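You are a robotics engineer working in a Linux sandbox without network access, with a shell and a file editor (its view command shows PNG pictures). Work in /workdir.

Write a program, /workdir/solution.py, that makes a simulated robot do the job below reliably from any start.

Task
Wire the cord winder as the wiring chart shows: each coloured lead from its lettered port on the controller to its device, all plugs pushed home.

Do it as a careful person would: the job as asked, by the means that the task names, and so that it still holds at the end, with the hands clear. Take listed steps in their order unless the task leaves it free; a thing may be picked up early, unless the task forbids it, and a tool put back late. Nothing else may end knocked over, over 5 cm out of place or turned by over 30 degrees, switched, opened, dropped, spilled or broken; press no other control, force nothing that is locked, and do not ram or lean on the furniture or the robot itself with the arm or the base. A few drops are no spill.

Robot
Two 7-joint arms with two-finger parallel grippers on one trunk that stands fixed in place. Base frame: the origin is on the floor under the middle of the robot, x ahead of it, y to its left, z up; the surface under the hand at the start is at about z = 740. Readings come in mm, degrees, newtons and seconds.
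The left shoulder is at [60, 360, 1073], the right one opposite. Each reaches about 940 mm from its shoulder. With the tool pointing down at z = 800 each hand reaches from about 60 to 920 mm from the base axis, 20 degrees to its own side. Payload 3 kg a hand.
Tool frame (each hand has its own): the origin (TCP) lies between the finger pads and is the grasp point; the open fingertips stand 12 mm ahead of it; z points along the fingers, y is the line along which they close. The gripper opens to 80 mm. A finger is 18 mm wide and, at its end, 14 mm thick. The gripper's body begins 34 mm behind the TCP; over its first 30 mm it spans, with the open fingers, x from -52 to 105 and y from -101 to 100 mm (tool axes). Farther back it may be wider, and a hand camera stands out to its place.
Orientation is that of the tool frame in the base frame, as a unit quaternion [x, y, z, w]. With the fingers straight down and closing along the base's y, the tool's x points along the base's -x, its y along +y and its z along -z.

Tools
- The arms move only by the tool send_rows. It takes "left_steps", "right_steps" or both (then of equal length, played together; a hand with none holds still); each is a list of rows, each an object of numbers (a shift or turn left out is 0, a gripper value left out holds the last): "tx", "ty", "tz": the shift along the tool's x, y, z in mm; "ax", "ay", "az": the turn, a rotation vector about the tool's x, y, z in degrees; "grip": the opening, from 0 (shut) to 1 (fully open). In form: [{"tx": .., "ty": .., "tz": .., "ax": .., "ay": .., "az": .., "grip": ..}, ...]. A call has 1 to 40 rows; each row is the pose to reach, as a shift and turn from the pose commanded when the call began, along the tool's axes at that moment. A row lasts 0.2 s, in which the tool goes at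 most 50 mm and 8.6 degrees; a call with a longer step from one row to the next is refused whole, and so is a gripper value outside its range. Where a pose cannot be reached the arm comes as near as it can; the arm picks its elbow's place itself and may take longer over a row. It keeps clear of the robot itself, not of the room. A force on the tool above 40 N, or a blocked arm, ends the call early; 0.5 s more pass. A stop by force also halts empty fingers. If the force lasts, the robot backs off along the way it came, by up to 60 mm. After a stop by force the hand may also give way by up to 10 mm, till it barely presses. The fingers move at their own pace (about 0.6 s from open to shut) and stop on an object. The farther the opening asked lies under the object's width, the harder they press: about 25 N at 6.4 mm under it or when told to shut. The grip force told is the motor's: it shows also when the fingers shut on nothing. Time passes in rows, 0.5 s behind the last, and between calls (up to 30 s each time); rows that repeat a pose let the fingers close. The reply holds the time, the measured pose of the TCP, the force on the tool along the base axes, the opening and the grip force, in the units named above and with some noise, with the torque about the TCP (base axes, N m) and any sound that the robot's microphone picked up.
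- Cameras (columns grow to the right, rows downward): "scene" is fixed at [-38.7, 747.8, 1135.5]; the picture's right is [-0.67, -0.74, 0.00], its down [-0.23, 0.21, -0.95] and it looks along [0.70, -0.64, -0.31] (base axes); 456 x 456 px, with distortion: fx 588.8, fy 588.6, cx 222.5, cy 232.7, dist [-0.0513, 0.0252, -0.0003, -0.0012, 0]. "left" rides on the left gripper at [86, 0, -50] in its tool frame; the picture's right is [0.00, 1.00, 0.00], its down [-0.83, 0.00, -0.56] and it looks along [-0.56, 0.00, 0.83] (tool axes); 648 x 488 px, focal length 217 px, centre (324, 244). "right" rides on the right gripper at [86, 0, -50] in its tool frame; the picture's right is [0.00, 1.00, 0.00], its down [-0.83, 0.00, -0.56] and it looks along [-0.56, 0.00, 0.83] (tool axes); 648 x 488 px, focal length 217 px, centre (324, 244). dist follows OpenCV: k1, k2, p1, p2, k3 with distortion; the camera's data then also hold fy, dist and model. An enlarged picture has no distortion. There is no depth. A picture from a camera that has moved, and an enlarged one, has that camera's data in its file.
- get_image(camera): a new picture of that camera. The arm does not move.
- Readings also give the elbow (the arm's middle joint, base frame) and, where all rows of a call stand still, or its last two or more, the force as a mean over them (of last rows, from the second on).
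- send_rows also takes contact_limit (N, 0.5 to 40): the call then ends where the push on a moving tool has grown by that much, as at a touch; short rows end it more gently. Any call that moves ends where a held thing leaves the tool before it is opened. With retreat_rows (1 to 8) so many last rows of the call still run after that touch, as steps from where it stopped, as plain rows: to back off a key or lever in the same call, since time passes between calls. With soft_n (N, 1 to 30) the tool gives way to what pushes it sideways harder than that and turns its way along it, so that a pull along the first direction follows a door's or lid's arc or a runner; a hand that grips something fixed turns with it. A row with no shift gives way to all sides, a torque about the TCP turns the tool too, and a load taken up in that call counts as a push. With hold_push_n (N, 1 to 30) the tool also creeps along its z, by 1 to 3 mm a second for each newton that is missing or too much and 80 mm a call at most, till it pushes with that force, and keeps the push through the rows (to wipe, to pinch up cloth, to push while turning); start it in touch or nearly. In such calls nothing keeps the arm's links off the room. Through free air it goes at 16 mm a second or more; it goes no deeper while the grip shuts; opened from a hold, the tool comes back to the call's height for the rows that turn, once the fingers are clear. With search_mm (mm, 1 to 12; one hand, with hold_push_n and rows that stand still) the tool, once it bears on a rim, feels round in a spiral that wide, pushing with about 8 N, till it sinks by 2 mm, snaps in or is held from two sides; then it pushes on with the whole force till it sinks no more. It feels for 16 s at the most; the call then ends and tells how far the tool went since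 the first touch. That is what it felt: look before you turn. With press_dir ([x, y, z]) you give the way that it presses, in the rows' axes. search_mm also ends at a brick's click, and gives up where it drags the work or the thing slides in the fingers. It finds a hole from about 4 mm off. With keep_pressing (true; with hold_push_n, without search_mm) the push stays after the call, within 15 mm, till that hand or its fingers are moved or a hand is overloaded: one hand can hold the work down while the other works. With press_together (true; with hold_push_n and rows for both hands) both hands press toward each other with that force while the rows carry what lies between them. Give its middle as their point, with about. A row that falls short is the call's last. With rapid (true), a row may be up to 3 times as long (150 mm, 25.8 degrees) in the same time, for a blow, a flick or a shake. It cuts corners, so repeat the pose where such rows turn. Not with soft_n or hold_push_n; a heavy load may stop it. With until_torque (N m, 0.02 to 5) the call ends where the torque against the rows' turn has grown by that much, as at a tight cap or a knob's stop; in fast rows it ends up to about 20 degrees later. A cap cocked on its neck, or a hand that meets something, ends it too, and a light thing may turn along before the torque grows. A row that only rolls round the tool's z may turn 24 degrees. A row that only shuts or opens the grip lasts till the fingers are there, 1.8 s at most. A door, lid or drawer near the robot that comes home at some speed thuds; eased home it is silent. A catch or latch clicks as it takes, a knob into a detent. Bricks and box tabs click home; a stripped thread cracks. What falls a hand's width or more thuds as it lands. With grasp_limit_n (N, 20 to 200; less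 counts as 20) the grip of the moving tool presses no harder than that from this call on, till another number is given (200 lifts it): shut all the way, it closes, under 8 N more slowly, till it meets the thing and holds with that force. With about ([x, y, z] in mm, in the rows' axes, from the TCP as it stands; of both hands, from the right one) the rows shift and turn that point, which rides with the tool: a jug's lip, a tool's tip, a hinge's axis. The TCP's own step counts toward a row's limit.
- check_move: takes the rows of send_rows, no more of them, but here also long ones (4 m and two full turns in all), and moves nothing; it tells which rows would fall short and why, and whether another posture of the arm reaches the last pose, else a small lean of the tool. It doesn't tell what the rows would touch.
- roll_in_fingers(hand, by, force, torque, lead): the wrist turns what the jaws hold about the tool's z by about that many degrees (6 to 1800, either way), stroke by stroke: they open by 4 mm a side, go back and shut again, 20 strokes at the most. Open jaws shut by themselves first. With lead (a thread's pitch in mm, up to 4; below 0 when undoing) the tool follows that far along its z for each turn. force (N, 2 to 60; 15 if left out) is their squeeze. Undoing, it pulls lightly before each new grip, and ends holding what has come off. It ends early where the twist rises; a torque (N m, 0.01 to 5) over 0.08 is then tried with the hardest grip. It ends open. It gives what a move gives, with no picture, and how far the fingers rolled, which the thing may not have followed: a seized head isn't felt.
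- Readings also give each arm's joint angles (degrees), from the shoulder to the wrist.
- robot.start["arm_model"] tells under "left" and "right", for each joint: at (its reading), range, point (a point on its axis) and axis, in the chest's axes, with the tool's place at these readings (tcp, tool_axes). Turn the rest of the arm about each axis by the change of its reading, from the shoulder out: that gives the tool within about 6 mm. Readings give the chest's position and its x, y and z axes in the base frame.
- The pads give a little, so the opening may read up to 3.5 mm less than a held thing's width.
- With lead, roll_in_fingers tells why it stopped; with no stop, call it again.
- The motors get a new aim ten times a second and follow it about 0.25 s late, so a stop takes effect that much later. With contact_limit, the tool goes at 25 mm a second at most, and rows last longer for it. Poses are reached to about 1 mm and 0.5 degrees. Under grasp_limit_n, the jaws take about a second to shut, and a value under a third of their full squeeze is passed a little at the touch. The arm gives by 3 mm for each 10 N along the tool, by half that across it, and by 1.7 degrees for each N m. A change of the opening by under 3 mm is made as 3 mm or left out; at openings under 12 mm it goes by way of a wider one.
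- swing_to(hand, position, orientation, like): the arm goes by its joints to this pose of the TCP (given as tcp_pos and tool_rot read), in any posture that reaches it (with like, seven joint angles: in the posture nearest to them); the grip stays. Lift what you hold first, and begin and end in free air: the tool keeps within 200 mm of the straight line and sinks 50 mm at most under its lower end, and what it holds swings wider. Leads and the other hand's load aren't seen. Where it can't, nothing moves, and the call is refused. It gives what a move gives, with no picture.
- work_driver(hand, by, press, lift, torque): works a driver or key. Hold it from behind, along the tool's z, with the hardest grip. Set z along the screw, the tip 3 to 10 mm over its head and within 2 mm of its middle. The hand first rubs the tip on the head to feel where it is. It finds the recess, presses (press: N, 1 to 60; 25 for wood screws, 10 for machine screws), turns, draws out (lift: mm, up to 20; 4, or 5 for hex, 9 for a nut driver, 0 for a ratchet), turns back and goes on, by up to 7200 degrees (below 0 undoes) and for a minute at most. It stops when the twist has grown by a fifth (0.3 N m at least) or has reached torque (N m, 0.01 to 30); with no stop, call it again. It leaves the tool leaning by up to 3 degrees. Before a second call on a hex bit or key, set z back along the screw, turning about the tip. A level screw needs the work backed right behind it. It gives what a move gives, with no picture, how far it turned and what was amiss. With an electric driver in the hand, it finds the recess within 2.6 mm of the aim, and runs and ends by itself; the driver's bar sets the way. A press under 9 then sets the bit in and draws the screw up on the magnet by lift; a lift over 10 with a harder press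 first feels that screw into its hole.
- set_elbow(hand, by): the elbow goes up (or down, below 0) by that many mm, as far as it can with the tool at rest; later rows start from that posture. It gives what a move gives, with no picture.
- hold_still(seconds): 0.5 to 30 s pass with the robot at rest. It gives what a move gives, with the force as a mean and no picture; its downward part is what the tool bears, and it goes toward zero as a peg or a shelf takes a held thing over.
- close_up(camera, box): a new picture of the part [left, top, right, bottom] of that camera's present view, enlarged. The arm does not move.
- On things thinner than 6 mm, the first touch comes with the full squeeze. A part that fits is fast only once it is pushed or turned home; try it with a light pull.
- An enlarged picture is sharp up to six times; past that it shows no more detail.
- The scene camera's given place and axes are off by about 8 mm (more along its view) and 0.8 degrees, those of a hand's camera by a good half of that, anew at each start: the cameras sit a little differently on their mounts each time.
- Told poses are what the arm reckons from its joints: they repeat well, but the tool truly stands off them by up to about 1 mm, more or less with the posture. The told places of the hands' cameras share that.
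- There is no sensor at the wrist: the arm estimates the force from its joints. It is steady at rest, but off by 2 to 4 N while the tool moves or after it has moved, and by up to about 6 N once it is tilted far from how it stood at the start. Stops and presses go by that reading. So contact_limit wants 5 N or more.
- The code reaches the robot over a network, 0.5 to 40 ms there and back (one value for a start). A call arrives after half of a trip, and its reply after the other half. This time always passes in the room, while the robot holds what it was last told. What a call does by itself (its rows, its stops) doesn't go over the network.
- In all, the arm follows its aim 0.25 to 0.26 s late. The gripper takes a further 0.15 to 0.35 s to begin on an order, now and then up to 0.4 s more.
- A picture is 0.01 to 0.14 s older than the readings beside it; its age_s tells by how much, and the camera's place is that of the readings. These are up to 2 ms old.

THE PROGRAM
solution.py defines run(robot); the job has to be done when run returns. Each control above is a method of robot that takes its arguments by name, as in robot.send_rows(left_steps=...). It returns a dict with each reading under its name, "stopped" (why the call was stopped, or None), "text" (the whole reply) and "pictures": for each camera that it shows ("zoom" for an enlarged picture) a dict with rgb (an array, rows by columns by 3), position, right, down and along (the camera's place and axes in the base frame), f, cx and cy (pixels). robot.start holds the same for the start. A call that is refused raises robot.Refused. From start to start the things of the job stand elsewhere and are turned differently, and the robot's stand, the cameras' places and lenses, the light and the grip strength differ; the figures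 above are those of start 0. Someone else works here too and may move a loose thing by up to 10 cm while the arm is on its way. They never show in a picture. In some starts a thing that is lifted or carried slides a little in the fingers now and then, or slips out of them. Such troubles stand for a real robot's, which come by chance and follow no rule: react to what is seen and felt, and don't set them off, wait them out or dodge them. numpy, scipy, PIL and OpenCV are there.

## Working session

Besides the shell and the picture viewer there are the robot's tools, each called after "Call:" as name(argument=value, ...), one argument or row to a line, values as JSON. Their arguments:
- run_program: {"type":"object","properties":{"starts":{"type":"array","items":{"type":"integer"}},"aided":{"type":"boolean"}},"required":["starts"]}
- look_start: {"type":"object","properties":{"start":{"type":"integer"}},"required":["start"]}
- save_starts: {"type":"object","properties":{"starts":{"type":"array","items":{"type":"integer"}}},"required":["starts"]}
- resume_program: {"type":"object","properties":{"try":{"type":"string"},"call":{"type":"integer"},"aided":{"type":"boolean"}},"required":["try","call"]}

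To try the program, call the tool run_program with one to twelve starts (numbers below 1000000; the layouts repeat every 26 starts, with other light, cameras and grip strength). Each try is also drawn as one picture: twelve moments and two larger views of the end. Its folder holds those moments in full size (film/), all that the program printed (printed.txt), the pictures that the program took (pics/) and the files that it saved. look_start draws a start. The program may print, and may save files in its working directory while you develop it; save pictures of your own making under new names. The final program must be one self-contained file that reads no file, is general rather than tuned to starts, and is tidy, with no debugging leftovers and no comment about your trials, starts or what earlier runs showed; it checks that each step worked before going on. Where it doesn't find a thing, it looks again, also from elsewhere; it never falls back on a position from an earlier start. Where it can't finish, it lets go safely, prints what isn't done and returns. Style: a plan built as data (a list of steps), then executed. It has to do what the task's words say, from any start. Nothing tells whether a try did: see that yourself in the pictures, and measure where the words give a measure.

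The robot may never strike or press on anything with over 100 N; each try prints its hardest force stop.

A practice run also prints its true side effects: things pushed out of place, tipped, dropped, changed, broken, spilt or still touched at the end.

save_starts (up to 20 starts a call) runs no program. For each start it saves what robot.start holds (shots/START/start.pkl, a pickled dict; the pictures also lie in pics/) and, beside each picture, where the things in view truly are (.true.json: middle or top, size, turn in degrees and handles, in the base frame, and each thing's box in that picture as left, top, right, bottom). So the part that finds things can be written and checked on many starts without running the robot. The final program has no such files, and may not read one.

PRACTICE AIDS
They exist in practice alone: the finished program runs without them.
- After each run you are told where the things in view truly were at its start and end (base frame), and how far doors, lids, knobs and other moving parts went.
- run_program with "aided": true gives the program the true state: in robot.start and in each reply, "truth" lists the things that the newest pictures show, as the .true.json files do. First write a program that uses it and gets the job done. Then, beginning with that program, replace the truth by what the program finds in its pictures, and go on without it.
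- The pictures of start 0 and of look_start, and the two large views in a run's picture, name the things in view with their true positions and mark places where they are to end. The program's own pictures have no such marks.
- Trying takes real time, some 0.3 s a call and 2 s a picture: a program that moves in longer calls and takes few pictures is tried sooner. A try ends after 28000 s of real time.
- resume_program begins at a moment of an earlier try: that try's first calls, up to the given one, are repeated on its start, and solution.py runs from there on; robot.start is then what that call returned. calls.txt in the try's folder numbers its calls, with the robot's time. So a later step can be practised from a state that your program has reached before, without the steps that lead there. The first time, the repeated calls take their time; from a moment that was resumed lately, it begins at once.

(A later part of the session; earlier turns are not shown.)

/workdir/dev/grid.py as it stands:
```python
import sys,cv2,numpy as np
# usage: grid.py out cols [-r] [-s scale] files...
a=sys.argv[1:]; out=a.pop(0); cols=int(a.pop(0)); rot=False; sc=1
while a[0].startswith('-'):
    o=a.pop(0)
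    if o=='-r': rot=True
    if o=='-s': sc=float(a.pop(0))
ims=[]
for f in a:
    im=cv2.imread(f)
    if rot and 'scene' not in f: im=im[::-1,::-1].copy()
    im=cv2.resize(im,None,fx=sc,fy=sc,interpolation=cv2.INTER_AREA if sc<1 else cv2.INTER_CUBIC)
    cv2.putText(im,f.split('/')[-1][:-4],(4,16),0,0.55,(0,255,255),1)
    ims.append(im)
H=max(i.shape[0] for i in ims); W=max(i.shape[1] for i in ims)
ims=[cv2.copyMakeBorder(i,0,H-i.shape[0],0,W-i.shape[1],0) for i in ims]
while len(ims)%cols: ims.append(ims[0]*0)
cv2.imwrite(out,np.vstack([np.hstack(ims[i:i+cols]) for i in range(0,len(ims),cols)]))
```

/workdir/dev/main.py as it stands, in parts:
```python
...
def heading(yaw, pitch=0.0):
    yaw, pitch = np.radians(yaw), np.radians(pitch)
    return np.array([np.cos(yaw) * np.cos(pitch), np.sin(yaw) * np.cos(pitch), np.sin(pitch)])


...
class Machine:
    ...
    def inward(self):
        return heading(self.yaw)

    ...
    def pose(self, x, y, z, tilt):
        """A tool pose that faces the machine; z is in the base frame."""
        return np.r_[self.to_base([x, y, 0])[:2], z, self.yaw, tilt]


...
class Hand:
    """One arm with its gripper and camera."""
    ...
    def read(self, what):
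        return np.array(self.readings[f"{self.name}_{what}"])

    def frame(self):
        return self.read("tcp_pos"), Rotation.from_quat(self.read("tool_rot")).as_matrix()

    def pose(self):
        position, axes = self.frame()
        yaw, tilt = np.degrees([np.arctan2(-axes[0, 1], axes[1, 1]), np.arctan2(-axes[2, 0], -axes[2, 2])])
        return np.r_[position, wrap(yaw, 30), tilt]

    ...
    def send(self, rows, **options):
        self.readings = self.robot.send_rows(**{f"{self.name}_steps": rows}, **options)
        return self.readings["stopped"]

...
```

Call:
run_program(
  starts=[0,1,2,3],
  aided=true,
)

```text
start 0: the program ran to its end; ended at 436 s after 281 calls; force stops 6, the hardest at 52 N; side effects: none; picture: runs/010_start0/film.png
truly, at the start (base frame, mm): red lead middle [635.0, 146.0, 743.0]; red plug middle [626.0, 424.0, 747.0], turned 2.0 degrees; red plug middle [673.0, -124.0, 748.0], turned -144.0 degrees; blue lead middle [548.0, 95.0, 743.0]; blue plug middle [550.0, 382.0, 747.0], turned 1.0 degrees; blue plug middle [544.0, -194.0, 747.0], turned 1.0 degrees; yellow lead middle [618.0, 48.0, 744.0]; yellow plug middle [586.0, 323.0, 747.0], turned -174.0 degrees; yellow plug middle [654.0, -227.0, 747.0], turned 9.0 degrees; white lead middle [491.0, 153.0, 743.0]; white plug middle [492.0, 441.0, 747.0], turned 1.0 degrees; white plug middle [489.0, -135.0, 747.0], turned 175.0 degrees
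truly, at the end (base frame, mm): red lead middle [588.0, 120.0, 754.0]; red plug middle [672.0, 67.0, 780.0], turned -90.0 degrees; red plug middle [537.0, -62.0, 748.0], turned 173.0 degrees; blue lead middle [555.0, 51.0, 753.0]; blue plug middle [682.0, 113.0, 780.0], turned -84.0 degrees; blue plug middle [682.0, -95.0, 780.0], turned -91.0 degrees; yellow lead middle [593.0, 203.0, 761.0]; yellow plug middle [672.0, 390.0, 780.0], turned -87.0 degrees; yellow plug middle [668.0, 159.0, 779.0], turned -112.0 degrees; white lead middle [551.0, 113.0, 767.0]; white plug middle [682.0, 270.0, 780.0], turned -90.0 degrees; white plug middle [681.0, 21.0, 780.0], turned -87.0 degrees; wiring chart middle [889.0, 154.0, 873.0], turned -94.0 degrees; red bobbin middle [577.0, -529.0, 766.0], turned -90.0 degrees; red bobbin middle [657.0, -529.0, 766.0], turned -90.0 degrees
connect A - stopped in row 10 (left hand): the held thing left the tool; the commanded pose is now the measured one
connect A - the yellow plug cannot be reached where it lies
connect motor - stopped in row 6 (right hand): the force on the tool passed its limit at 49 N (the readings are from after the stop); the commanded pose is now the measured one
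connect motor - stopped in row 3 (right hand): the force on the tool passed its limit at 48 N (the readings are from after the stop); the commanded pose is now the measured one
connect A - stopped in row 2 (right hand): the force on the tool passed its limit at 45 N (the readings are from after the stop); the commanded pose is now the measured one
connect motor - stopped in row 2 (right hand): the force on the tool passed its limit at 42 N (the readings are from after the stop); the commanded pose is now the measured one
park - stopped in row 2 (right hand): the force on the tool passed its limit at 52 N (the readings are from after the stop); the commanded pose is now the measured one
seated: 6

start 1: the program ran to its end; ended at 508 s after 487 calls; force stops 0; side effects: none; picture: runs/010_start1/film.png
truly, at the start (base frame, mm): red lead middle [735.0, -126.0, 744.0]; red plug middle [769.0, 147.0, 747.0], turned -176.0 degrees; red plug middle [697.0, -401.0, 747.0], turned -7.0 degrees; blue lead middle [750.0, 7.0, 743.0]; blue plug middle [751.0, 293.0, 747.0], turned 0.0 degrees; blue plug middle [746.0, -279.0, 747.0], turned 2.0 degrees; yellow lead middle [695.0, -42.0, 743.0]; yellow plug middle [709.0, 236.0, 747.0], turned 3.0 degrees; yellow plug middle [681.0, -319.0, 747.0], turned -1.0 degrees; white lead middle [613.0, -68.0, 743.0]; white plug middle [631.0, 219.0, 747.0], turned -3.0 degrees; white plug middle [594.0, -356.0, 747.0], turned 171.0 degrees
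truly, at the end (base frame, mm): red lead middle [711.0, -216.0, 773.0]; red plug middle [772.0, -83.0, 780.0], turned 85.0 degrees; red plug middle [711.0, -377.0, 747.0], turned 118.0 degrees; blue lead middle [662.0, -40.0, 751.0]; blue plug middle [782.0, -37.0, 780.0], turned -90.0 degrees; blue plug middle [588.0, -201.0, 747.0], turned 114.0 degrees; yellow lead middle [674.0, 67.0, 759.0]; yellow plug middle [772.0, 240.0, 780.0], turned -80.0 degrees; yellow plug middle [771.0, 8.0, 781.0], turned -85.0 degrees; white lead middle [654.0, -39.0, 754.0]; white plug middle [782.0, 120.0, 780.0], turned -89.0 degrees; white plug middle [782.0, -129.0, 780.0], turned 97.0 degrees; red bobbin middle [677.0, -679.0, 766.0], turned -90.0 degrees; red bobbin middle [757.0, -679.0, 766.0], turned -90.0 degrees; wiring chart middle [1018.0, -126.0, 873.0], turned -99.0 degrees
connect B - the plug did not snap into B
connect counter - the blue plug does not stay where it can be grasped
connect counter - there is no free place for the blue plug
connect motor - the red plug cannot be reached where it lies
connect motor - the red plug sits badly in the fingers
connect counter - there is no free place for the blue plug
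connect motor - there is no room for the fingers at the red plug
seated: 6

start 2: the program ran to its end; ended at 474 s after 283 calls; force stops 0; side effects: none; picture: runs/010_start2/film.png
truly, at the start (base frame, mm): red lead middle [630.0, -143.0, 743.0]; red plug middle [623.0, 134.0, 747.0], turned -6.0 degrees; red plug middle [644.0, -420.0, 747.0], turned -178.0 degrees; blue lead middle [549.0, -129.0, 743.0]; blue plug middle [558.0, 159.0, 747.0], turned 0.0 degrees; blue plug middle [539.0, -417.0, 747.0], turned 0.0 degrees; yellow lead middle [644.0, 76.0, 744.0]; yellow plug middle [685.0, 351.0, 747.0], turned 171.0 degrees; yellow plug middle [599.0, -198.0, 747.0], turned -10.0 degrees; white lead middle [501.0, 60.0, 743.0]; white plug middle [491.0, 348.0, 747.0], turned 3.0 degrees; white plug middle [510.0, -228.0, 747.0], turned 177.0 degrees; wiring chart middle [892.0, -28.0, 873.0], turned -90.0 degrees
truly, at the end (base frame, mm): red lead middle [591.0, -175.0, 760.0]; red plug middle [672.0, -83.0, 780.0], turned -86.0 degrees; red plug middle [672.0, -380.0, 780.0], turned -88.0 degrees; blue lead middle [543.0, -106.0, 757.0]; blue plug middle [682.0, -37.0, 780.0], turned -82.0 degrees; blue plug middle [682.0, -245.0, 780.0], turned -90.0 degrees; yellow lead middle [561.0, 117.0, 755.0]; yellow plug middle [671.0, 240.0, 779.0], turned 77.0 degrees; yellow plug middle [672.0, 9.0, 780.0], turned 89.0 degrees; white lead middle [541.0, 8.0, 758.0]; white plug middle [682.0, 120.0, 780.0], turned -89.0 degrees; white plug middle [682.0, -129.0, 780.0], turned -90.0 degrees; red bobbin middle [577.0, -679.0, 766.0], turned -90.0 degrees; red bobbin middle [657.0, -679.0, 766.0], turned -90.0 degrees;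 wiring chart middle [892.0, -28.0, 873.0], turned -90.0 degrees; gold bobbin middle [577.0, -747.0, 766.0], turned -90.0 degrees
connect D - the white plug sits badly in the fingers
seated: 8

start 3: the program ran to its end; ended at 460 s after 253 calls; force stops 0; side effects: none; picture: runs/010_start3/film.png
truly, at the start (base frame, mm): red lead middle [620.0, -177.0, 743.0]; red plug middle [641.0, 100.0, 747.0], turned -4.0 degrees; red plug middle [599.0, -454.0, 747.0], turned 175.0 degrees; blue lead middle [529.0, -118.0, 744.0]; blue plug middle [522.0, 167.0, 747.0], turned -1.0 degrees; blue plug middle [536.0, -404.0, 747.0], turned -179.0 degrees; yellow lead middle [579.0, -58.0, 743.0]; yellow plug middle [572.0, 220.0, 747.0], turned 10.0 degrees; yellow plug middle [588.0, -336.0, 747.0], turned 3.0 degrees; white lead middle [518.0, 41.0, 744.0]; white plug middle [552.0, 325.0, 747.0], turned -6.0 degrees; white plug middle [493.0, -241.0, 747.0], turned -169.0 degrees; wiring chart middle [921.0, -32.0, 873.0], turned -81.0 degrees
truly, at the end (base frame, mm): red lead middle [569.0, -189.0, 760.0]; red plug middle [672.0, -83.0, 780.0], turned -90.0 degrees; red plug middle [671.0, -381.0, 780.0], turned -94.0 degrees; blue lead middle [554.0, -132.0, 757.0]; blue plug middle [682.0, -37.0, 780.0], turned -90.0 degrees; blue plug middle [682.0, -245.0, 780.0], turned 90.0 degrees; yellow lead middle [565.0, 67.0, 758.0]; yellow plug middle [665.0, 238.0, 778.0], turned -78.0 degrees; yellow plug middle [672.0, 9.0, 780.0], turned -90.0 degrees; white lead middle [546.0, -10.0, 757.0]; white plug middle [682.0, 120.0, 780.0], turned -89.0 degrees; white plug middle [682.0, -129.0, 780.0], turned -90.0 degrees; red bobbin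 middle [577.0, -679.0, 766.0], turned -90.0 degrees; red bobbin middle [657.0, -679.0, 766.0], turned -90.0 degrees; wiring chart middle [921.0, -32.0, 873.0], turned -81.0 degrees; gold bobbin middle [577.0, -747.0, 766.0], turned -90.0 degrees
connect lamp - the plug did not snap into lamp
connect lamp - stopped in row 6 (left hand): the held thing left the tool; the commanded pose is now the measured one
connect lamp - no loose yellow plug is in sight
seated: 7
```

```bash
cd /workdir; cut -c1-210 runs/010_start0/log.txt
```

```text
Machine(origin=array([688.5, 389.8, 780.5]), yaw=np.float64(-0.10796640724086287)) [array([ 88.3,   3.4, -54.7]), array([ 88.9,   0.9, -42.1])]
table 740.5207074242142 [np.float64(739.9581357041507), np.float64(739.9338661976981)]
== C red [626.9 423.3 747.4] 90 0.98 None of 8 t 41.5
shift red [626.9 423.3 747.4] 90 to [567.6 443.5 747.4] -90 15
down left red seen [626.1 424.3 747.4] 91 0.99 shift [-0.8  0.9  0. ] touched False [ 0.4 -1.1 -0.2 -0.1 -0.1]
pinch width 29.1
== C red [562.  442.5 747.4] 92 0.97 left of 8 t 61.2
down left red seen [560.  442.9 747.4] 92 0.75 shift [-2.   0.3  0. ] touched False [ 0.4 -0.2 -0.2  0.   0.1]
grasp width 13.7 24.9
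aim C rear [ 1.1  0.3 -3.6] pitch 6.25 clarity 0.89 0.69 holes [array([ 0. ,  0.2, -0.9])]
enter False [-5.7 -1.  -0.3 -0.1 -0.2] [-6.3 -0.2 -2.4] None
push {'search_mm': 4} [ 9.1 -0.2 -0.6  0.  -3.9] [-1.  -0.5 -1.7] [-14.2   1.2  -1. ] snap 92.0  it sank and bears again, or is held from two side
== B blue [551.9 371.5 747.4] 90 0.97 left of 7 t 98.2
down left blue seen [550.2 373.8 747.4] 89 0.75 shift [-1.8  2.3  0. ] touched False [ 0.6 -0.2  0.3  0.1 -0.3]
grasp width 13.4 24.8
aim B rear [-2.6  0.2 -0.1] pitch 0.25 clarity 0.89 0.54 holes [array([ 0. ,  0.1, -0.7])]
enter True [-12.    0.   -0.    0.2   0. ] [ 0.  -1.  -1.1] None
push {'search_mm': 4} [ 3.   0.1 -0.   0.1 -4.7] [ 1.8 -0.8 -0.3] [-10.7  -0.1  -0.1] snap 135.1  it sank and bears again, or is held from two side
== sensor white [493.9 431.5 747.4] 89 0.91 left of 6 t 141.0
down left white seen [492.1 432.4 747.4] 90 0.75 shift [-1.8  0.9  0. ] touched False [ 0.2  0.5  0.5 -0.  -0.1]
grasp width 13.7 25.1
aim sensor rear [-2.8  0.3 -0.4] pitch 1.75 clarity 0.83 0.73 holes [array([ 0. ,  0.1, -0.9])]
enter True [-14.1   0.2  -0.2   0.1  -0. ] [-0.3 -0.5 -1. ] None
push {'search_mm': 4} [ 2.4  0.   0.3  0.4 -4.3] [-1.1 -1.1 -0.6] [-11.3  -0.4  -0. ] snap 175.1  it sank and bears again, or is held from two side
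== lamp yellow [585.6 322.9 747.4] 97 0.97 None of 5 t 180.4
shift yellow [585.6 322.9 747.4] 97 to [543.3 323.  747.4] -90 15
down left yellow seen [584.5 323.3 747.4] 96 0.99 shift [-1.1  0.4  0. ] touched False [0.2 0.2 0.1 0.  0.1]
pinch width 29.1
== lamp yellow [544.2 322.9 747.4] 98 0.98 left of 5 t 196.8
down left yellow seen [542.4 323.5 747.4] 99 0.76 shift [-1.8  0.6  0. ] touched False [ 0.6  0.3 -0.3  0.2 -0.1]
grasp width 13.7 25.6
aim lamp rear [-1.6  0.2 -0.3] pitch 0.0 clarity 0.90 0.70 holes [array([ 0. ,  0.1, -0.9])]
enter True [-7.3 -0.4  0.2  0.5  0.1] [ 1.1 -0.8 -1.3] None
push {'search_mm': 4} [ 0.6 -0.2  0.5  1.3 -1.5] [-2.2 -1.   2. ] [-9.4 -0.7 -0.2] snap 229.5  the force on the tool passed its limit at 40 N (t
== A yellow [ 637.3 -103.   747.4] -77 0.98 None of 4 t 235.0
shift yellow [ 637.3 -103.   747.4] -77 to [590.6 -82.9 747.4] 90 15
down right yellow seen [ 634.8 -103.3  747.4] -77 0.99 shift [-2.5 -0.3  0. ] touched False [-0.8  0.5 -0.1  0.1  0.2]
pinch width 29.1
== A yellow [597.2 -85.7 747.4] -89 0.93 None of 4 t 235.0
shift yellow [597.2 -85.7 747.4] -89 to [536.7 -35.6 747.4] 90 15
down right yellow seen [595.5 -86.4 747.4] -86 0.99 shift [-1.7 -0.6  0. ] touched False [ 0.   0.  -0.2  0.1 -0. ]
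pinch width 29.1
== A yellow [543.3 -43.4 747.4] -134 0.91 left of 4 t 235.0
down left yellow seen [540.6 -44.2 747.4] -134 0.74 shift [-2.7 -0.9  0. ] touched False [-0.2 -0.6  0.4 -0.2  0.2]
grasp width 13.7 25.0
aim A rear [-0.   0.4 -0.6] pitch 0.5 clarity 0.90 0.65 holes [array([ 0. ,  0.2, -1.1])]
enter True [-7.1  0.3 -0.2  0.  -0.1] [-0.4 -0.6 -1.6] None
push {'search_mm': 4} [-3.   0.6  4.3 -0.1 -0.5] [-7.2 -1.3 -1.8] [-7.2 -0.9 -1. ] None 314.5 
push {} [ 7.7  0.1  2.5  0.1 -1.3] [-23.5   1.9   0.7] [-20.6   1.1  -0.3] None 317.0 
setback the plug did not snap into A
== A yellow [689.5 206.7 747.4] -89 0.7 None of 4 t 322.9
== D white [ 489.5 -134.3  747.4] -95 0.92 right of 4 t 322.9
down right white seen [ 488.1 -135.1  747.4] -95 0.72 shift [-1.4 -0.8  0. ] touched False [ 0.2  0.9  0.6  0.  -0.1]
grasp width 13.7 25.2
aim D rear [-1.9  0.1 -0.3] pitch 0.0 clarity 0.68 0.62 holes [array([-0. , -0.3, -0.8])]
enter True [-18.1   0.3  -0.2   0.1   0. ] [-0.4  3.1  0. ] None
push {'search_mm': 4} [ 4.5  1.3 -1.1 -1.  -8. ] [-1.   1.8 -1.6] [-15.7   1.4   0.5] snap 354.9 : it sank and bears again, or is held from two sid
== counter blue [ 542.3 -181.7  747.4] -90 0.98 right of 3 t 361.8
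down right blue seen [ 540.9 -183.2  747.4] -90 0.76 shift [-1.3 -1.5  0. ] touched False [-0.6 -0.3  0.1  0.3 -0. ]
grasp width 13.4 25.1
aim counter rear [-0.6  0.1 -1.6] pitch 2.0 clarity 0.87 0.40 holes [array([-0. , -0.2, -0.9])]
enter True [-12.2   0.3  -0.2   0.   -0. ] [ 0.7  2.5 -0.9] None
push {'search_mm': 4} [ 8.3  0.7 -1.6 -0.2 -8.9] [-1.   0.8  1.3] [-12.3   0.3  -0.2] snap 394.7 : it sank and bears again, or is held from two sid
== motor red [614.9  21.8 747.4] -81 0.86 None of 2 t 361.8
shift red [614.9  21.8 747.4] -81 to [530.6 -68.  747.4] 90 15
down right red seen [614.4  21.2 747.4] -85 0.8 shift [-0.5 -0.6  0. ] touched False [ 0.3 -0.3  0.4  0.1  0.1]
pinch width 29.1
```

```bash
cd /workdir; python dev/grid.py dev/g.png 2 -s 0.65 runs/010_start0/map*.jpg
```

```text
(no output)
```

View /workdir/dev/g.png

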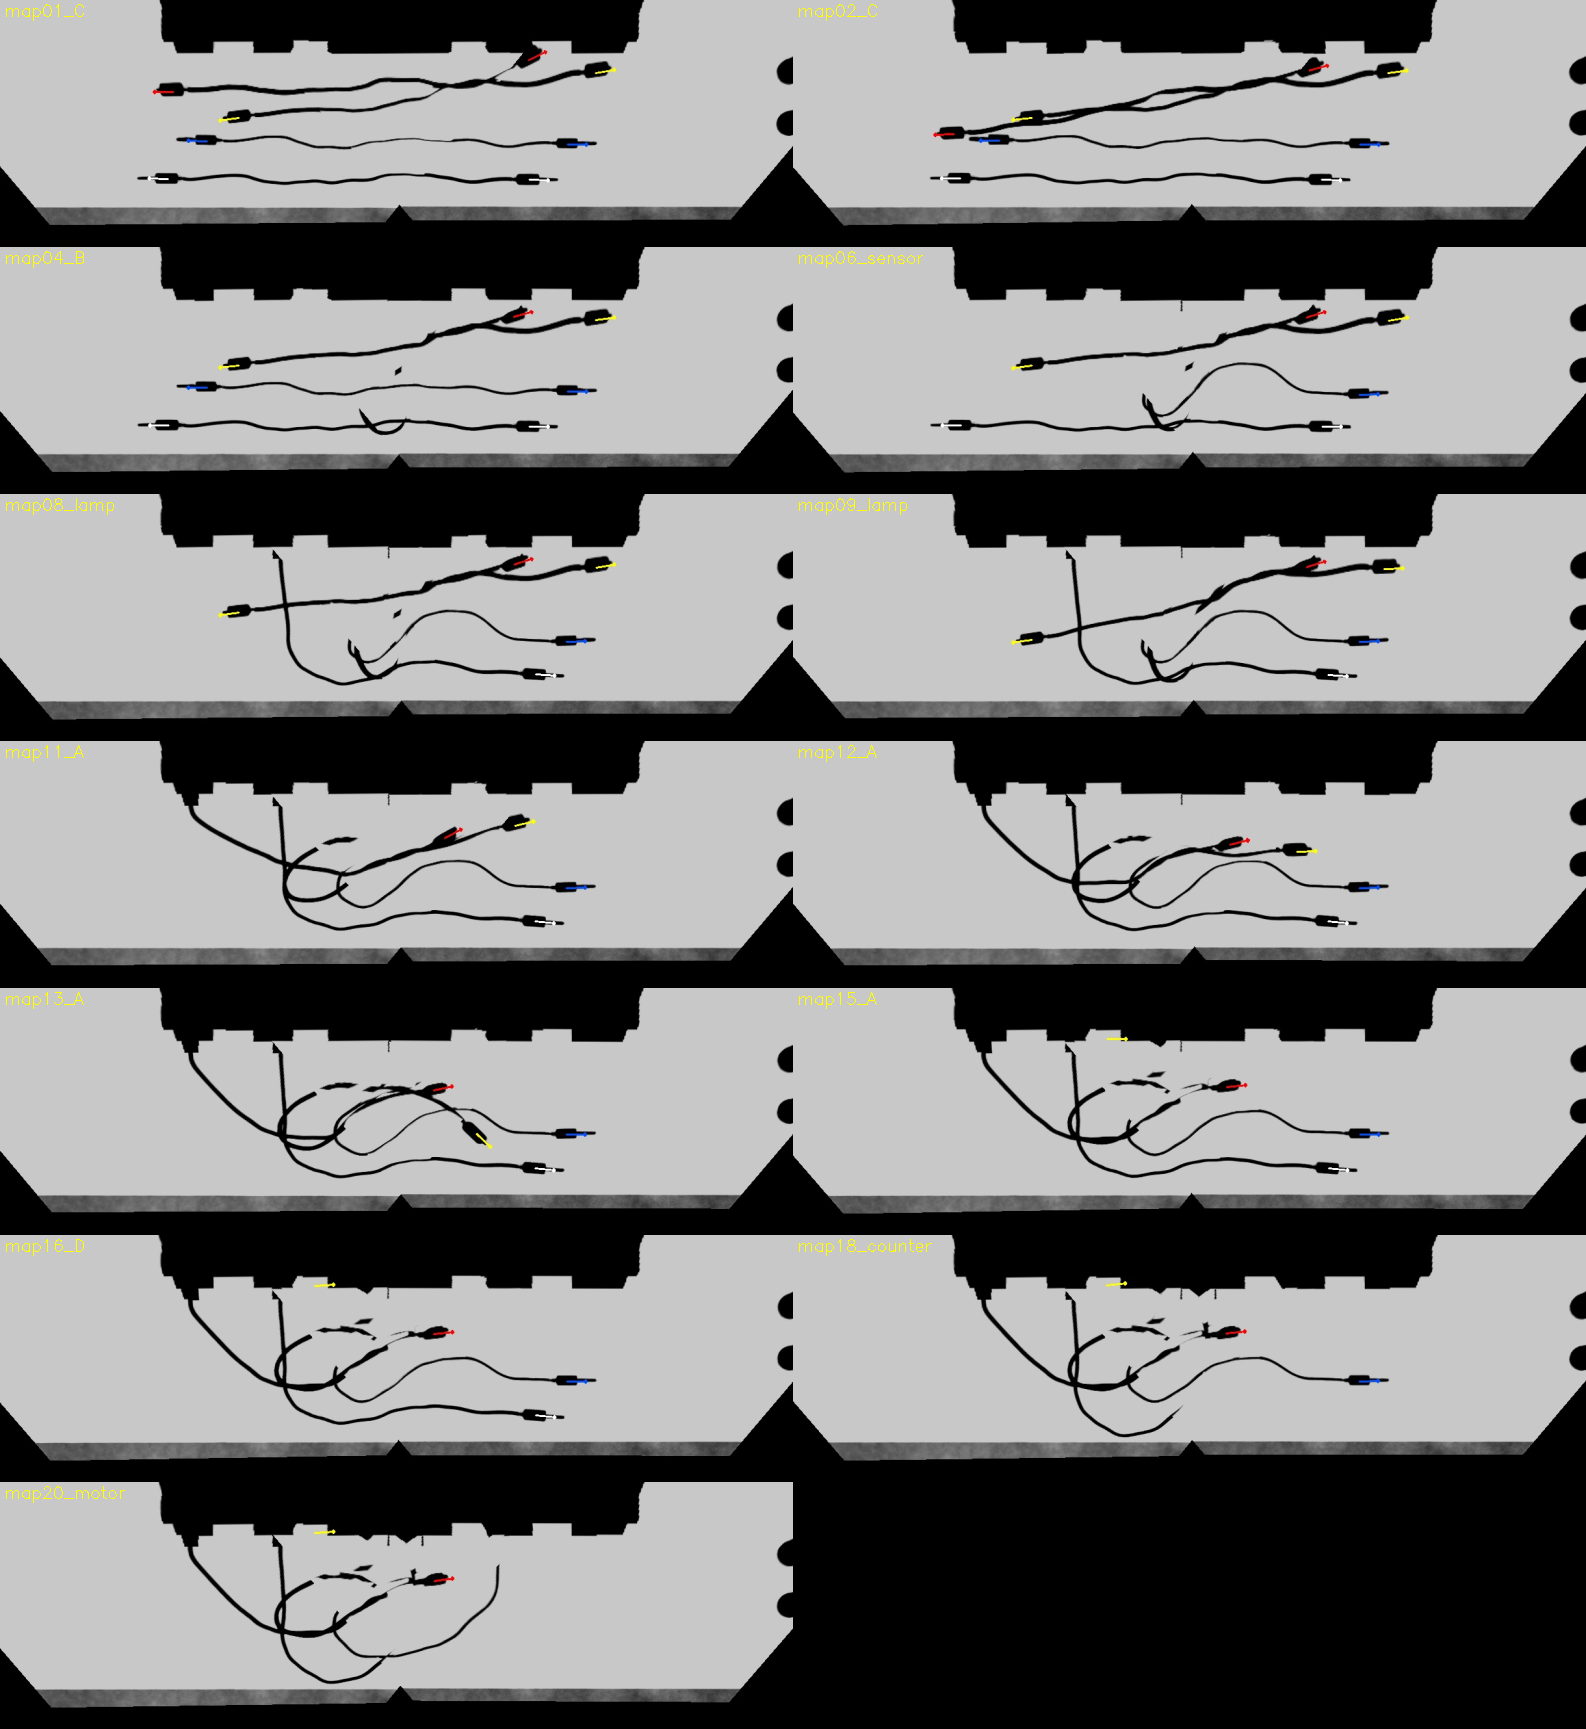

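```bash
cd /workdir; for i in 1 2 3; do echo "#### $i"; grep -E "^(aim|enter|push|setback|table)" runs/010_start$i/log.txt | sed -e 's/it sank.*//; s/array//g; s/  */ /g' | cut -c1-130; done
```

```text
#### 1
table 739.0404742913253 [np.float64(740.0640398000252), np.float64(740.7582112043718)]
aim C rear [ 0.1 0.1 -1.1] pitch 0.25 clarity 0.90 0.46 holes [([ 0. , -1. , -0.4])]
enter True [-5.8 -0.4 0. -0.1 -0.1] [ 0.4 -0.7 1.4] None
push {'search_mm': 4} [ 0.8 -0.6 -0.1 0.1 -3.1] [-0.4 1. 3.1] [-10.6 -0.3 3.1] snap 97.5 
aim B rear [ 0.6 0.3 -1.1] pitch 0.25 clarity 0.89 0.33 holes [([ 0. , -0.9, -0.4])]
enter True [-16.6 -0.8 0.5 0.1 -0.1] [ 1.1 -0.2 -1.3] None
push {'search_mm': 4} [-8.3 -1.2 0.5 0.6 -1.6] [3.7 0. 1.5] [-12.5 2.4 1.7] None 154.6 
push {} [-4.7 -1.5 0.2 0.7 -2.5] [-27. 7.4 8.4] [-24.6 7.9 7.7] None 157.1 
setback the plug did not snap into B
aim B rear [-0.8 0.2 -0.2] pitch 0.25 clarity 0.88 0.35 holes [([ 0. , -0.7, 0.9])]
enter True [-16.8 0.1 0. 0. 0.1] [ 1.1 -1. -0.9] None
push {'search_mm': 4} [ 1.6 0. 0.2 -0.4 -5.1] [-3.8 -1.4 -0.2] [-16.5 -1.9 0.8] snap 199.5 : 
aim sensor rear [-1. 0.2 -1.4] pitch 0.25 clarity 0.84 0.59 holes [([ 0. , -1.3, -0.6])]
enter True [-11.1 -0.3 -0.2 -0.1 -0.2] [ 1.3 -0.6 -0.3] None
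push {'search_mm': 4} [ 1.6 -0.2 0. -0.2 -4.2] [-0.8 -0.7 2.6] [-10.7 0.3 1.8] snap 240.6 
aim lamp rear [ 0.6 0.1 -1.6] pitch 0.5 clarity 0.89 0.57 holes [([ 0. , -1.3, -0.6])]
enter False [-5.3 -0.5 -0.4 0.1 -0.2] [-4.9 1.9 1.9] None
push {'search_mm': 4} [ 2.7 -0.2 0.1 -0.5 -3.4] [-0.5 1.4 -0.2] [-11.5 1.7 1.5] snap 291.1 
aim A rear [-1.2 0.1 2.9] pitch -0.75 clarity 0.78 0.53 holes [([ 0. , -0.7, 0.9])]
enter True [-6.7 -0.2 -0.2 0.1 -0.1] [-1.8 -0.4 -0.3] None
push {'search_mm': 4} [-4.9 -1.4 0.9 1. 0.4] [-8.5 11.4 6.2] [-9.1 -0.5 -0.9] None 339.8 
push {} [-0.4 -0.9 -0.2 0.8 -0.3] [-28.2 7.5 8. ] [-25.2 7.7 7.8] snap 342.3 
aim D rear [-0.5 0.1 -0.5] pitch -0.25 clarity 0.89 0.70 holes [([ 0. , -0.9, 1. ])]
enter True [-9.9 -0.2 -0.2 -0.1 -0.4] [ 0.6 -0.2 -1.2] None
push {'search_mm': 4} [ 1.6 0.1 -0.1 -0.4 -3.9] [-2. -0.4 -1.3] [-13.8 -1.4 0.6] snap 382.4 : 
aim motor rear [-7.4 0.1 0.6] pitch 14.5 clarity 0.45 0.08 holes []
setback the red plug sits badly in the fingers
#### 2
table 739.5109860019832 [np.float64(740.0581420070437), np.float64(740.2395374008526)]
aim C rear [-0.3 -0.1 -0.8] pitch 0.0 clarity 0.91 0.43 holes [([-0. , -0.1, -0.5])]
enter True [-6.1 0.3 -0.5 0. 0.1] [1.6 1.2 0.9] None
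push {'search_mm': 4} [ 0.5 -0.8 0.1 0.3 -2.8] [0.8 1.4 1.2] [-6.7 2.1 1.4] snap 99.5 
aim B rear [-0.4 -0.1 -0.6] pitch 0.0 clarity 0.88 0.37 holes [([0. , 0.1, 0.1])]
enter True [-11.1 -0.1 -0.2 -0. 0. ] [3.1 2.2 1.9] None
push {'search_mm': 4} [-0.1 -0.1 0.2 0.1 -2.7] [1.3 1.8 1.8] [-8.7 3.1 2.7] snap 136.3 
aim sensor rear [-1.3 -0.2 -0.8] pitch -0.25 clarity 0.82 0.43 holes [([-0. , -0.1, -0. ])]
enter True [-12.9 -0.2 -0.2 -0. 0.1] [3. 0.5 0.4] None
push {'search_mm': 4} [ 0.4 -0. -0.4 0. -5. ] [-0.5 0. 1. ] [-8.9 0. 1.7] snap 176.9 
aim lamp rear [-0.3 -0.2 -1.1] pitch 0.0 clarity 0.89 0.58 holes [([ 0. , 0.5, -0.3])]
enter True [-5.8 -0.7 -0.1 0. 0.1] [ 2.1 -0.7 0.4] None
push {'search_mm': 4} [-1.4 -1.2 -2.1 -0.1 -0.6] [-5.7 0.9 1.1] [-7.2 0.8 2.3] None 238.7 
push {} [ 0.2 -1.1 -1.8 -0.2 -1.3] [-29.5 2.6 8.5] [-25.3 1.5 6.8] snap 241.2 
aim A rear [ 0.4 0.2 -0.9] pitch 0.25 clarity 0.83 0.52 holes [([ 0. , 0.2, -0.1])]
enter True [-6.2 0.5 -0.1 0.2 -0.1] [ 0.5 0.6 -0.8] None
push {'search_mm': 4} [ 0.9 0.4 0.2 1.1 -2.7] [-0.1 -1.2 -1.2] [-9.1 0. -0.4] snap 300.1 : 
aim D rear [12.5 -0. 0.8] pitch 9.5 clarity 0.61 0.64 holes [([0. , 0.1, 0.3])]
setback the white plug sits badly in the fingers
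aim D rear [-7.6 0.1 1.8] pitch 3.75 clarity 0.89 0.60 holes [([ 0. , 0.1, -0. ])]
enter True [-11.6 0.3 -0.4 0.1 -0.3] [ 0.7 0.9 -1.4] None
push {'search_mm': 4} [-0.7 0.3 0.1 0.2 -1.6] [-2.6 -0.2 -1.8] [-10.1 1. -0.2] snap 373.0 : 
aim counter rear [-0.7 0.1 -0.7] pitch -0.25 clarity 0.86 0.40 holes [([ 0. , 0.1, -0.2])]
enter True [-12. 0.2 0.1 0.1 0.5] [ 0.8 0.1 -0.1] None
push {'search_mm': 4} [ 1. 0.4 -0.2 0.2 -5.1] [-0.6 -0.6 -1.2] [-10.1 0.3 0.4] snap 411.0 : 
aim motor rear [ 0.2 0.1 -1.1] pitch 0.25 clarity 0.89 0.51 holes [([ 0. , 0.1, -0.3])]
enter True [-5.6 0.2 0.1 0.4 -0.1] [-1. -0.9 -0.6] None
push {'search_mm': 4} [ 2.4 -0. 0.5 1.4 -4.8] [-2.2 1.5 -0.4] [-10.3 1.4 -0.5] snap 468.6 : 
#### 3
table 737.0502299812013 [np.float64(740.0395377150955), np.float64(739.1581298447426)]
aim C rear [ 1.9 -0. -1.7] pitch 1.25 clarity 0.91 0.61 holes [([-0. , 0.3, 0.7])]
enter True [-5.5 -0.6 -1.1 -0. -0.2] [-2.1 0.9 0.1] None
push {'search_mm': 4} [ 7.6 -0.3 0.3 -0.2 -6.3] [0.3 0.8 0.9] [-10.2 0.7 1.1] snap 107.2 
aim B rear [-0.4 -0. -0.2] pitch -1.25 clarity 0.85 0.33 holes [([-0. , 0.3, 0.4])]
enter True [-13.6 -0.1 0.3 -0.1 -0.3] [0.4 0.8 0.4] None
push {'search_mm': 4} [ 5.3 -0.4 1.8 0.1 -4.5] [-0.6 1.9 0.3] [-11.4 1.5 1.9] snap 149.2 
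aim sensor rear [ 0.2 -0. -0.8] pitch -1.0 clarity 0.84 0.72 holes [([-0. , 0.1, 0.7])]
enter True [-11.5 -0.1 0.1 -0.2 0.3] [0.7 0. 1.9] None
push {'search_mm': 4} [ 4. -0.7 0.7 0.2 -4.7] [-0.1 2.7 1.7] [-10.4 0.2 1.6] snap 189.6 
aim lamp rear [ 1.3 -0.2 -1.7] pitch 1.0 clarity 0.90 0.66 holes [([ 0. , -0.2, 0.8])]
enter False [-5.5 -0.3 -0.6 0. -0.4] [-6.8 0.3 1.7] None
push {'search_mm': 4} [-1.2 -2.4 -0.8 -0.1 -0.7] [-5.1 2.5 -0.4] [-8.6 1.6 1.2] None 234.2 
push {} [ 4.6 -1.4 -1.8 -0.1 -1.6] [-24.7 4. 2.2] [-23.4 3.5 2.3] None 236.8 
setback the plug did not snap into lamp
aim lamp rear [ 0.8 -0.1 -0.7] pitch -0.25 clarity 0.89 0.64 holes [([ 0. , -0.2, 1. ])]
enter True [-6. -0.3 -0.4 0. 0.3] [-2. 1.8 -0.1] None
push {'search_mm': 4} [-1.4 -2. 5.2 2.2 -1. ] [-8.6 14.6 -5.6] [-8.5 1.8 0.6] None 285.7 
push {} [ 5.8 -4. 7.1 1.9 -1.3] [-20.6 11.5 0.3] [-22.5 13.2 -0.7] None 288.2 
setback the plug did not snap into lamp
aim A rear [ 0.9 -0.1 -0.3] pitch 0.0 clarity 0.88 0.65 holes [([ 0. , -0.6, 1.3])]
enter False [-4.9 0.6 -0.3 -0.2 -0.1] [-5. 0.2 0.6] None
push {'search_mm': 4} [ 2.7 0.4 0.2 -0.3 -2.6] [-0.5 0.9 -1. ] [-12.7 -0.2 1. ] snap 320.8 : 
aim D rear [-0.1 0. -0.2] pitch 1.25 clarity 0.86 0.73 holes [([ 0. , -1. , 1.9])]
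enter True [-15.7 0.2 -0.3 0.2 -0.1] [ 3.6 -0.8 -1.4] None
push {'search_mm': 4} [ 3. 0.3 0.4 0.5 -3.2] [-1.4 -1.1 -0.6] [-11. -1. 0.1] snap 360.7 : 
aim counter rear [-0.8 -0.2 0.4] pitch 0.0 clarity 0.86 0.45 holes [([ 0. , -0.8, 1.6])]
enter True [-8.7 0.4 0.4 0.2 0.1] [ 1.8 0.6 -1.6] None
push {'search_mm': 4} [ 3.6 0.5 0.6 -0.3 -4.3] [-1.2 0.2 -2.3] [-12.8 -0.7 0.3] snap 396.0 : 
aim motor rear [-0.2 -0. 0.4] pitch 0.0 clarity 0.90 0.50 holes [([ 0. , -0.4, 2.1])]
enter True [-4.8 0.2 -0.4 -0. -0. ] [-1.9 0.2 -1.3] None
push {'search_mm': 4} [ 3.5 -0.7 0.4 1.8 -3.4] [-1.5 1.1 -1.8] [-9.7 0.8 -0.7] snap 452.7 : 
```

```bash
cd /workdir; python dev/grid.py dev/g.png 6 -s 0.42 runs/010_start[123]/aim*.jpg
```

```text
(no output)
```

View /workdir/dev/g.png

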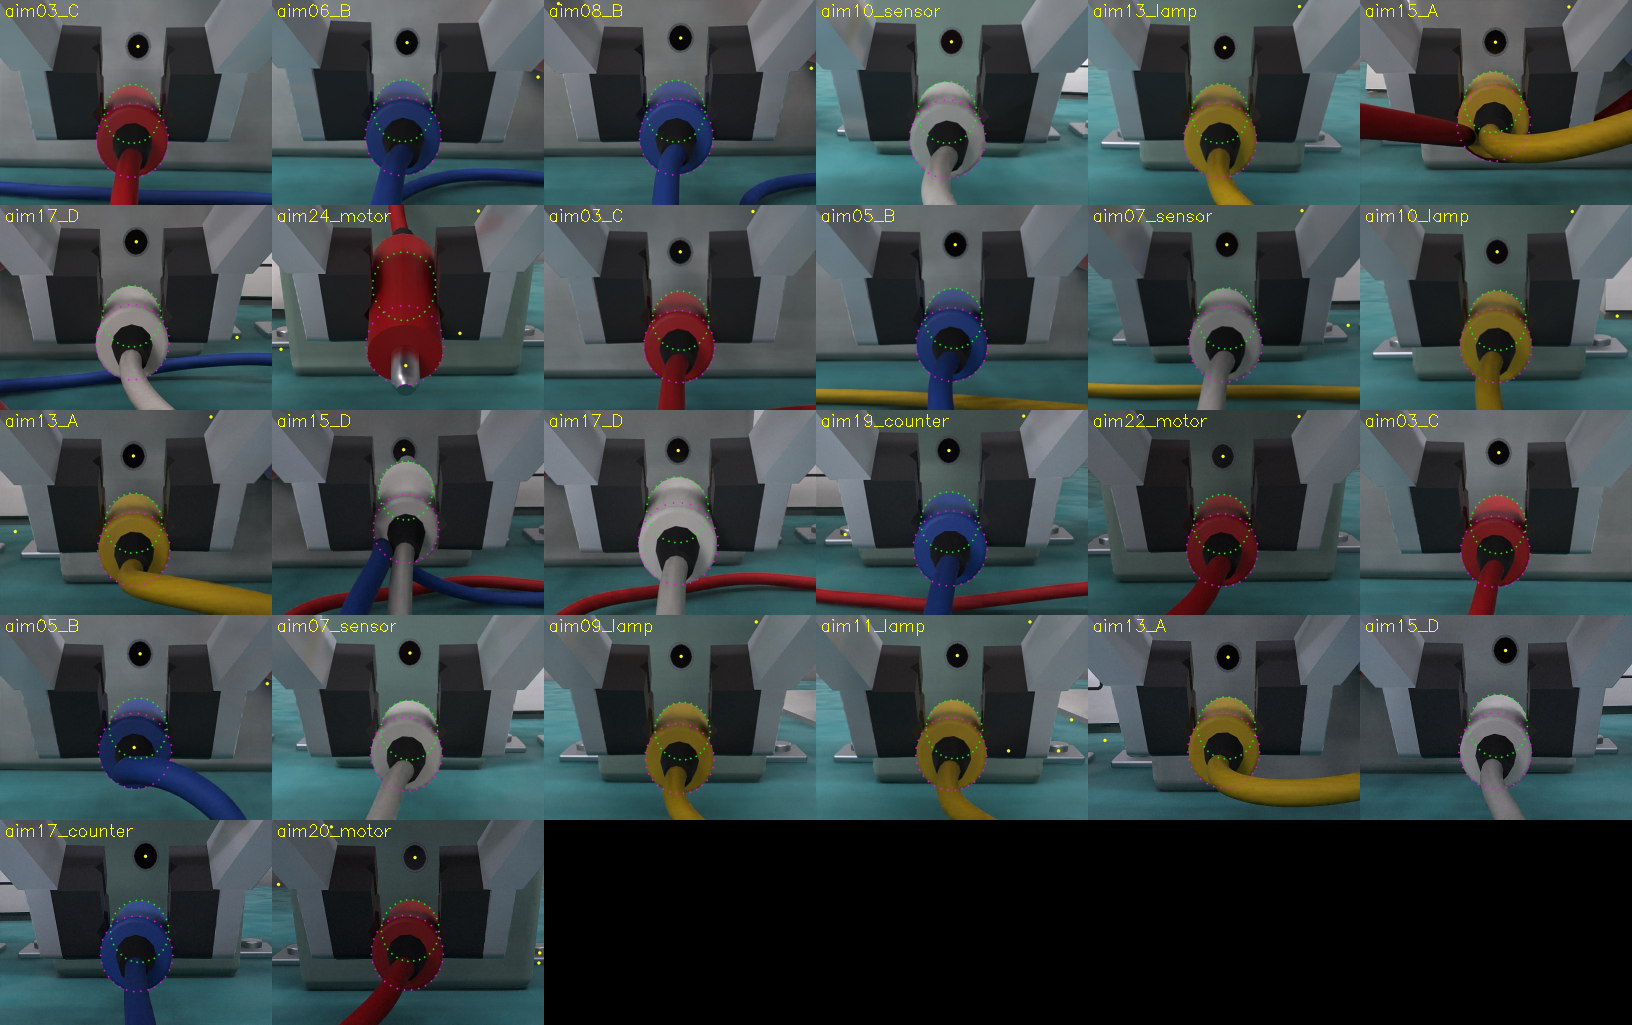

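```bash
cd /workdir; awk '$2>88 && $2<110' runs/010_start3/calls.txt; cat > dev/e7.py <<'EOF'
def run(robot):
    h=Hand(robot,'left'); p0=h.pose(); inward=heading(p0[3]); d=inward@h.frame()[1]
    print(p0,h.read('grip_force'))
    for i,s in enumerate([4,1.5,1.5]+[1.5]*9):
        row=dict(zip(('tx','ty','tz'),map(float,d*s)))
        h.send([row]*3)
        print(round((h.pose()-p0)[0]-14,1),(h.pose()-p0)[1:],h.read('mean force'),h.read('ft_torque')*100,h.readings.get('heard'),h.readings['stopped'])
        if h.readings.get('heard'): break
EOF
cat dev/main.py dev/hooks.py dev/e7.py > solution.py
```

```text
63 88.1 s send_rows
64 107.2 s send_rows
65 108.3 s send_rows
66 109.8 s send_rows
```

Call:
resume_program(
  try="010_start3",
  call=62,
  aided=true,
)

```text
start 3: the program ran to its end; ended at 99 s after 11 calls; force stops 0; side effects: red lead a is still touched; picture: runs/011_start3/film.png
truly, at the start (base frame, mm): red lead middle [620.0, -177.0, 743.0]; red plug middle [641.0, 100.0, 747.0], turned -4.0 degrees; red plug middle [599.0, -454.0, 747.0], turned 175.0 degrees; blue lead middle [529.0, -118.0, 744.0]; blue plug middle [522.0, 167.0, 747.0], turned -1.0 degrees; blue plug middle [536.0, -404.0, 747.0], turned -179.0 degrees; yellow lead middle [579.0, -58.0, 743.0]; yellow plug middle [572.0, 220.0, 747.0], turned 10.0 degrees; yellow plug middle [588.0, -336.0, 747.0], turned 3.0 degrees; white lead middle [518.0, 41.0, 744.0]; white plug middle [552.0, 325.0, 747.0], turned -6.0 degrees; white plug middle [493.0, -241.0, 747.0], turned -169.0 degrees; wiring chart middle [921.0, -32.0, 873.0], turned -81.0 degrees
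truly, at the end (base frame, mm): red lead middle [545.0, -144.0, 751.0]; red plug middle [671.0, -83.0, 779.0], turned -77.0 degrees; red plug middle [609.0, -339.0, 748.0], turned 162.0 degrees; blue lead middle [529.0, -118.0, 744.0]; blue plug middle [522.0, 167.0, 747.0], turned -2.0 degrees; blue plug middle [536.0, -404.0, 747.0], turned -179.0 degrees; yellow lead middle [579.0, -58.0, 743.0]; yellow plug middle [572.0, 220.0, 747.0], turned 16.0 degrees; yellow plug middle [588.0, -336.0, 747.0], turned 4.0 degrees; white lead middle [518.0, 41.0, 744.0]; white plug middle [552.0, 326.0, 747.0], turned -6.0 degrees; white plug middle [493.0, -241.0, 748.0], turned -168.0 degrees; wiring chart middle [921.0, -32.0, 873.0], turned -81.0 degrees; red bobbin middle [577.0, -679.0, 766.0], turned -90.0 degrees; red bobbin middle [657.0, -679.0, 766.0], turned -90.0 degrees; gold bobbin middle [577.0, -747.0, 766.0], turned -90.0 degrees
[647.1 -83.7 790.8  -0.   24.1] 34.0
-9.2 [ 0.3 -0.4  0.   0. ] [-1.   0.7  1.2] [-23.  -7.  13.] None None
-8.1 [ 0.1 -0.3  0.   0. ] [-1.   0.   1.1] [-19.  -5.  11.] None None
-7.1 [ 0.1 -0.3  0.   0. ] [-2.7  0.1  1.3] [-20.  -7.   6.] None None
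-5.9 [-0.1 -0.2  0.1 -0.1] [-5.5  1.5  1.9] [-16.  -6.  14.] None None
-5.3 [ 0.1 -0.2  0.1 -0.1] [-7.3  1.9  2.2] [-14.  -3.  16.] None None
-4.4 [-0.1 -0.1  0.1 -0.2] [-9.7  2.5  2.9] [-16.   0.  13.] None None
-4.1 [-0.1 -0.1  0.1 -0.4] [-11.6   3.1   3.3] [-15.   1.  14.] None None
-3.4 [ 0.  -0.3  0.1 -0.4] [-13.    3.4   3.9] [-19.   8.  11.] None None
-2.1 [-0.2 -0.7  0.2 -0.5] [-14.6   4.    3.2] [-17.  10.  15.] None None
-0.6 [-0.1 -0.5  0.2 -0.5] [-14.3   3.1   1.7] [-15.  10.  17.] None None
0.9 [ 0.  -0.4  0.2 -0.5] [-13.8   3.8   1.5] [-19.  13.  16.] snap None
```

```bash
cd /workdir; grep -E "^(==|shift|down|pinch|grasp)" runs/010_start1/log.txt | sed -e 's/ 747.[0-9]//g; s/  */ /g; s/touched.*//' | cut -c1-100 | tail -32; python dev/grid.py dev/g.png 2 -s 0.6 $(ls runs/010_start1/map*.jpg | head -16)
```

```text
shift yellow [706.8 236.7] 87 to [663.7 236.5] -90 15
down left yellow seen [706.8 236.8] 87 0.99 shift [0. 0. 0.] 
pinch width 29.1
== lamp yellow [663.9 236.9] 90 0.99 left of 5 t 263.9
down left yellow seen [664.3 237.2] 90 0.77 shift [0.5 0.3 0. ] 
grasp width 13.1 36.0
== A yellow [ 674.4 -255.2 ] -84 0.97 right of 5 t 296.9
down right yellow seen [ 675.2 -256. ] -84 0.75 shift [ 0.8 -0.8 0. ] 
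grasp width 14.2 36.4
== D white [ 594.9 -341.6 ] -93 0.94 right of 3 t 353.1
down right white seen [ 595.6 -342.1 ] -94 0.73 shift [ 0.7 -0.4 0. ] 
grasp width 13.1 36.2
== counter blue [ 749.8 -200. ] -108 0.88 None of 2 t 389.8
shift blue [ 749.8 -200. ] -108 to [ 659.9 -220.4 ] 105 15
down right blue seen [ 751. -200.8 ] -108 0.98 shift [ 1.1 -0.9 0. ] 
pinch width 29.1
== counter blue [ 665.7 -225.3 ] -119 0.91 None of 2 t 389.8
shift blue [ 665.7 -225.3 ] -119 to [ 629.9 -205.5 ] 90 15
down right blue seen [ 666.3 -225.3 ] -119 0.99 shift [0.5 0. 0. ] 
pinch width 29.1
== counter blue [ 633.1 -210.1 ] -136 0.93 None of 2 t 389.8
shift blue [ 633.1 -210.1 ] -136 to [ 593.8 -190.3 ] 90 15
down right blue seen [ 633.5 -209.2 ] -137 0.99 shift [0.4 0.9 0. ] 
pinch width 29.1
== counter blue [ 596.7 -194.6 ] -151 0.96 None of 2 t 389.8
== motor red [686.6 -92. ] -119 0.8 None of 3 t 389.8
== motor red [685.6 -93.2] 59 0.56 right of 2 t 389.8
down right red seen [687.4 -94.7] 53 0.91 shift [ 1.8 -1.5 0. ] 
grasp width 13.6 36.1
== counter blue [ 596.3 -195. ] -155 0.97 None of 2 t 492.5
== motor red [ 710.8 -374.7 ] -151 0.95 None of 2 t 492.5
shift red [ 710.8 -374.7 ] -151 to [ 654.7 -375. ] 90 15
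```

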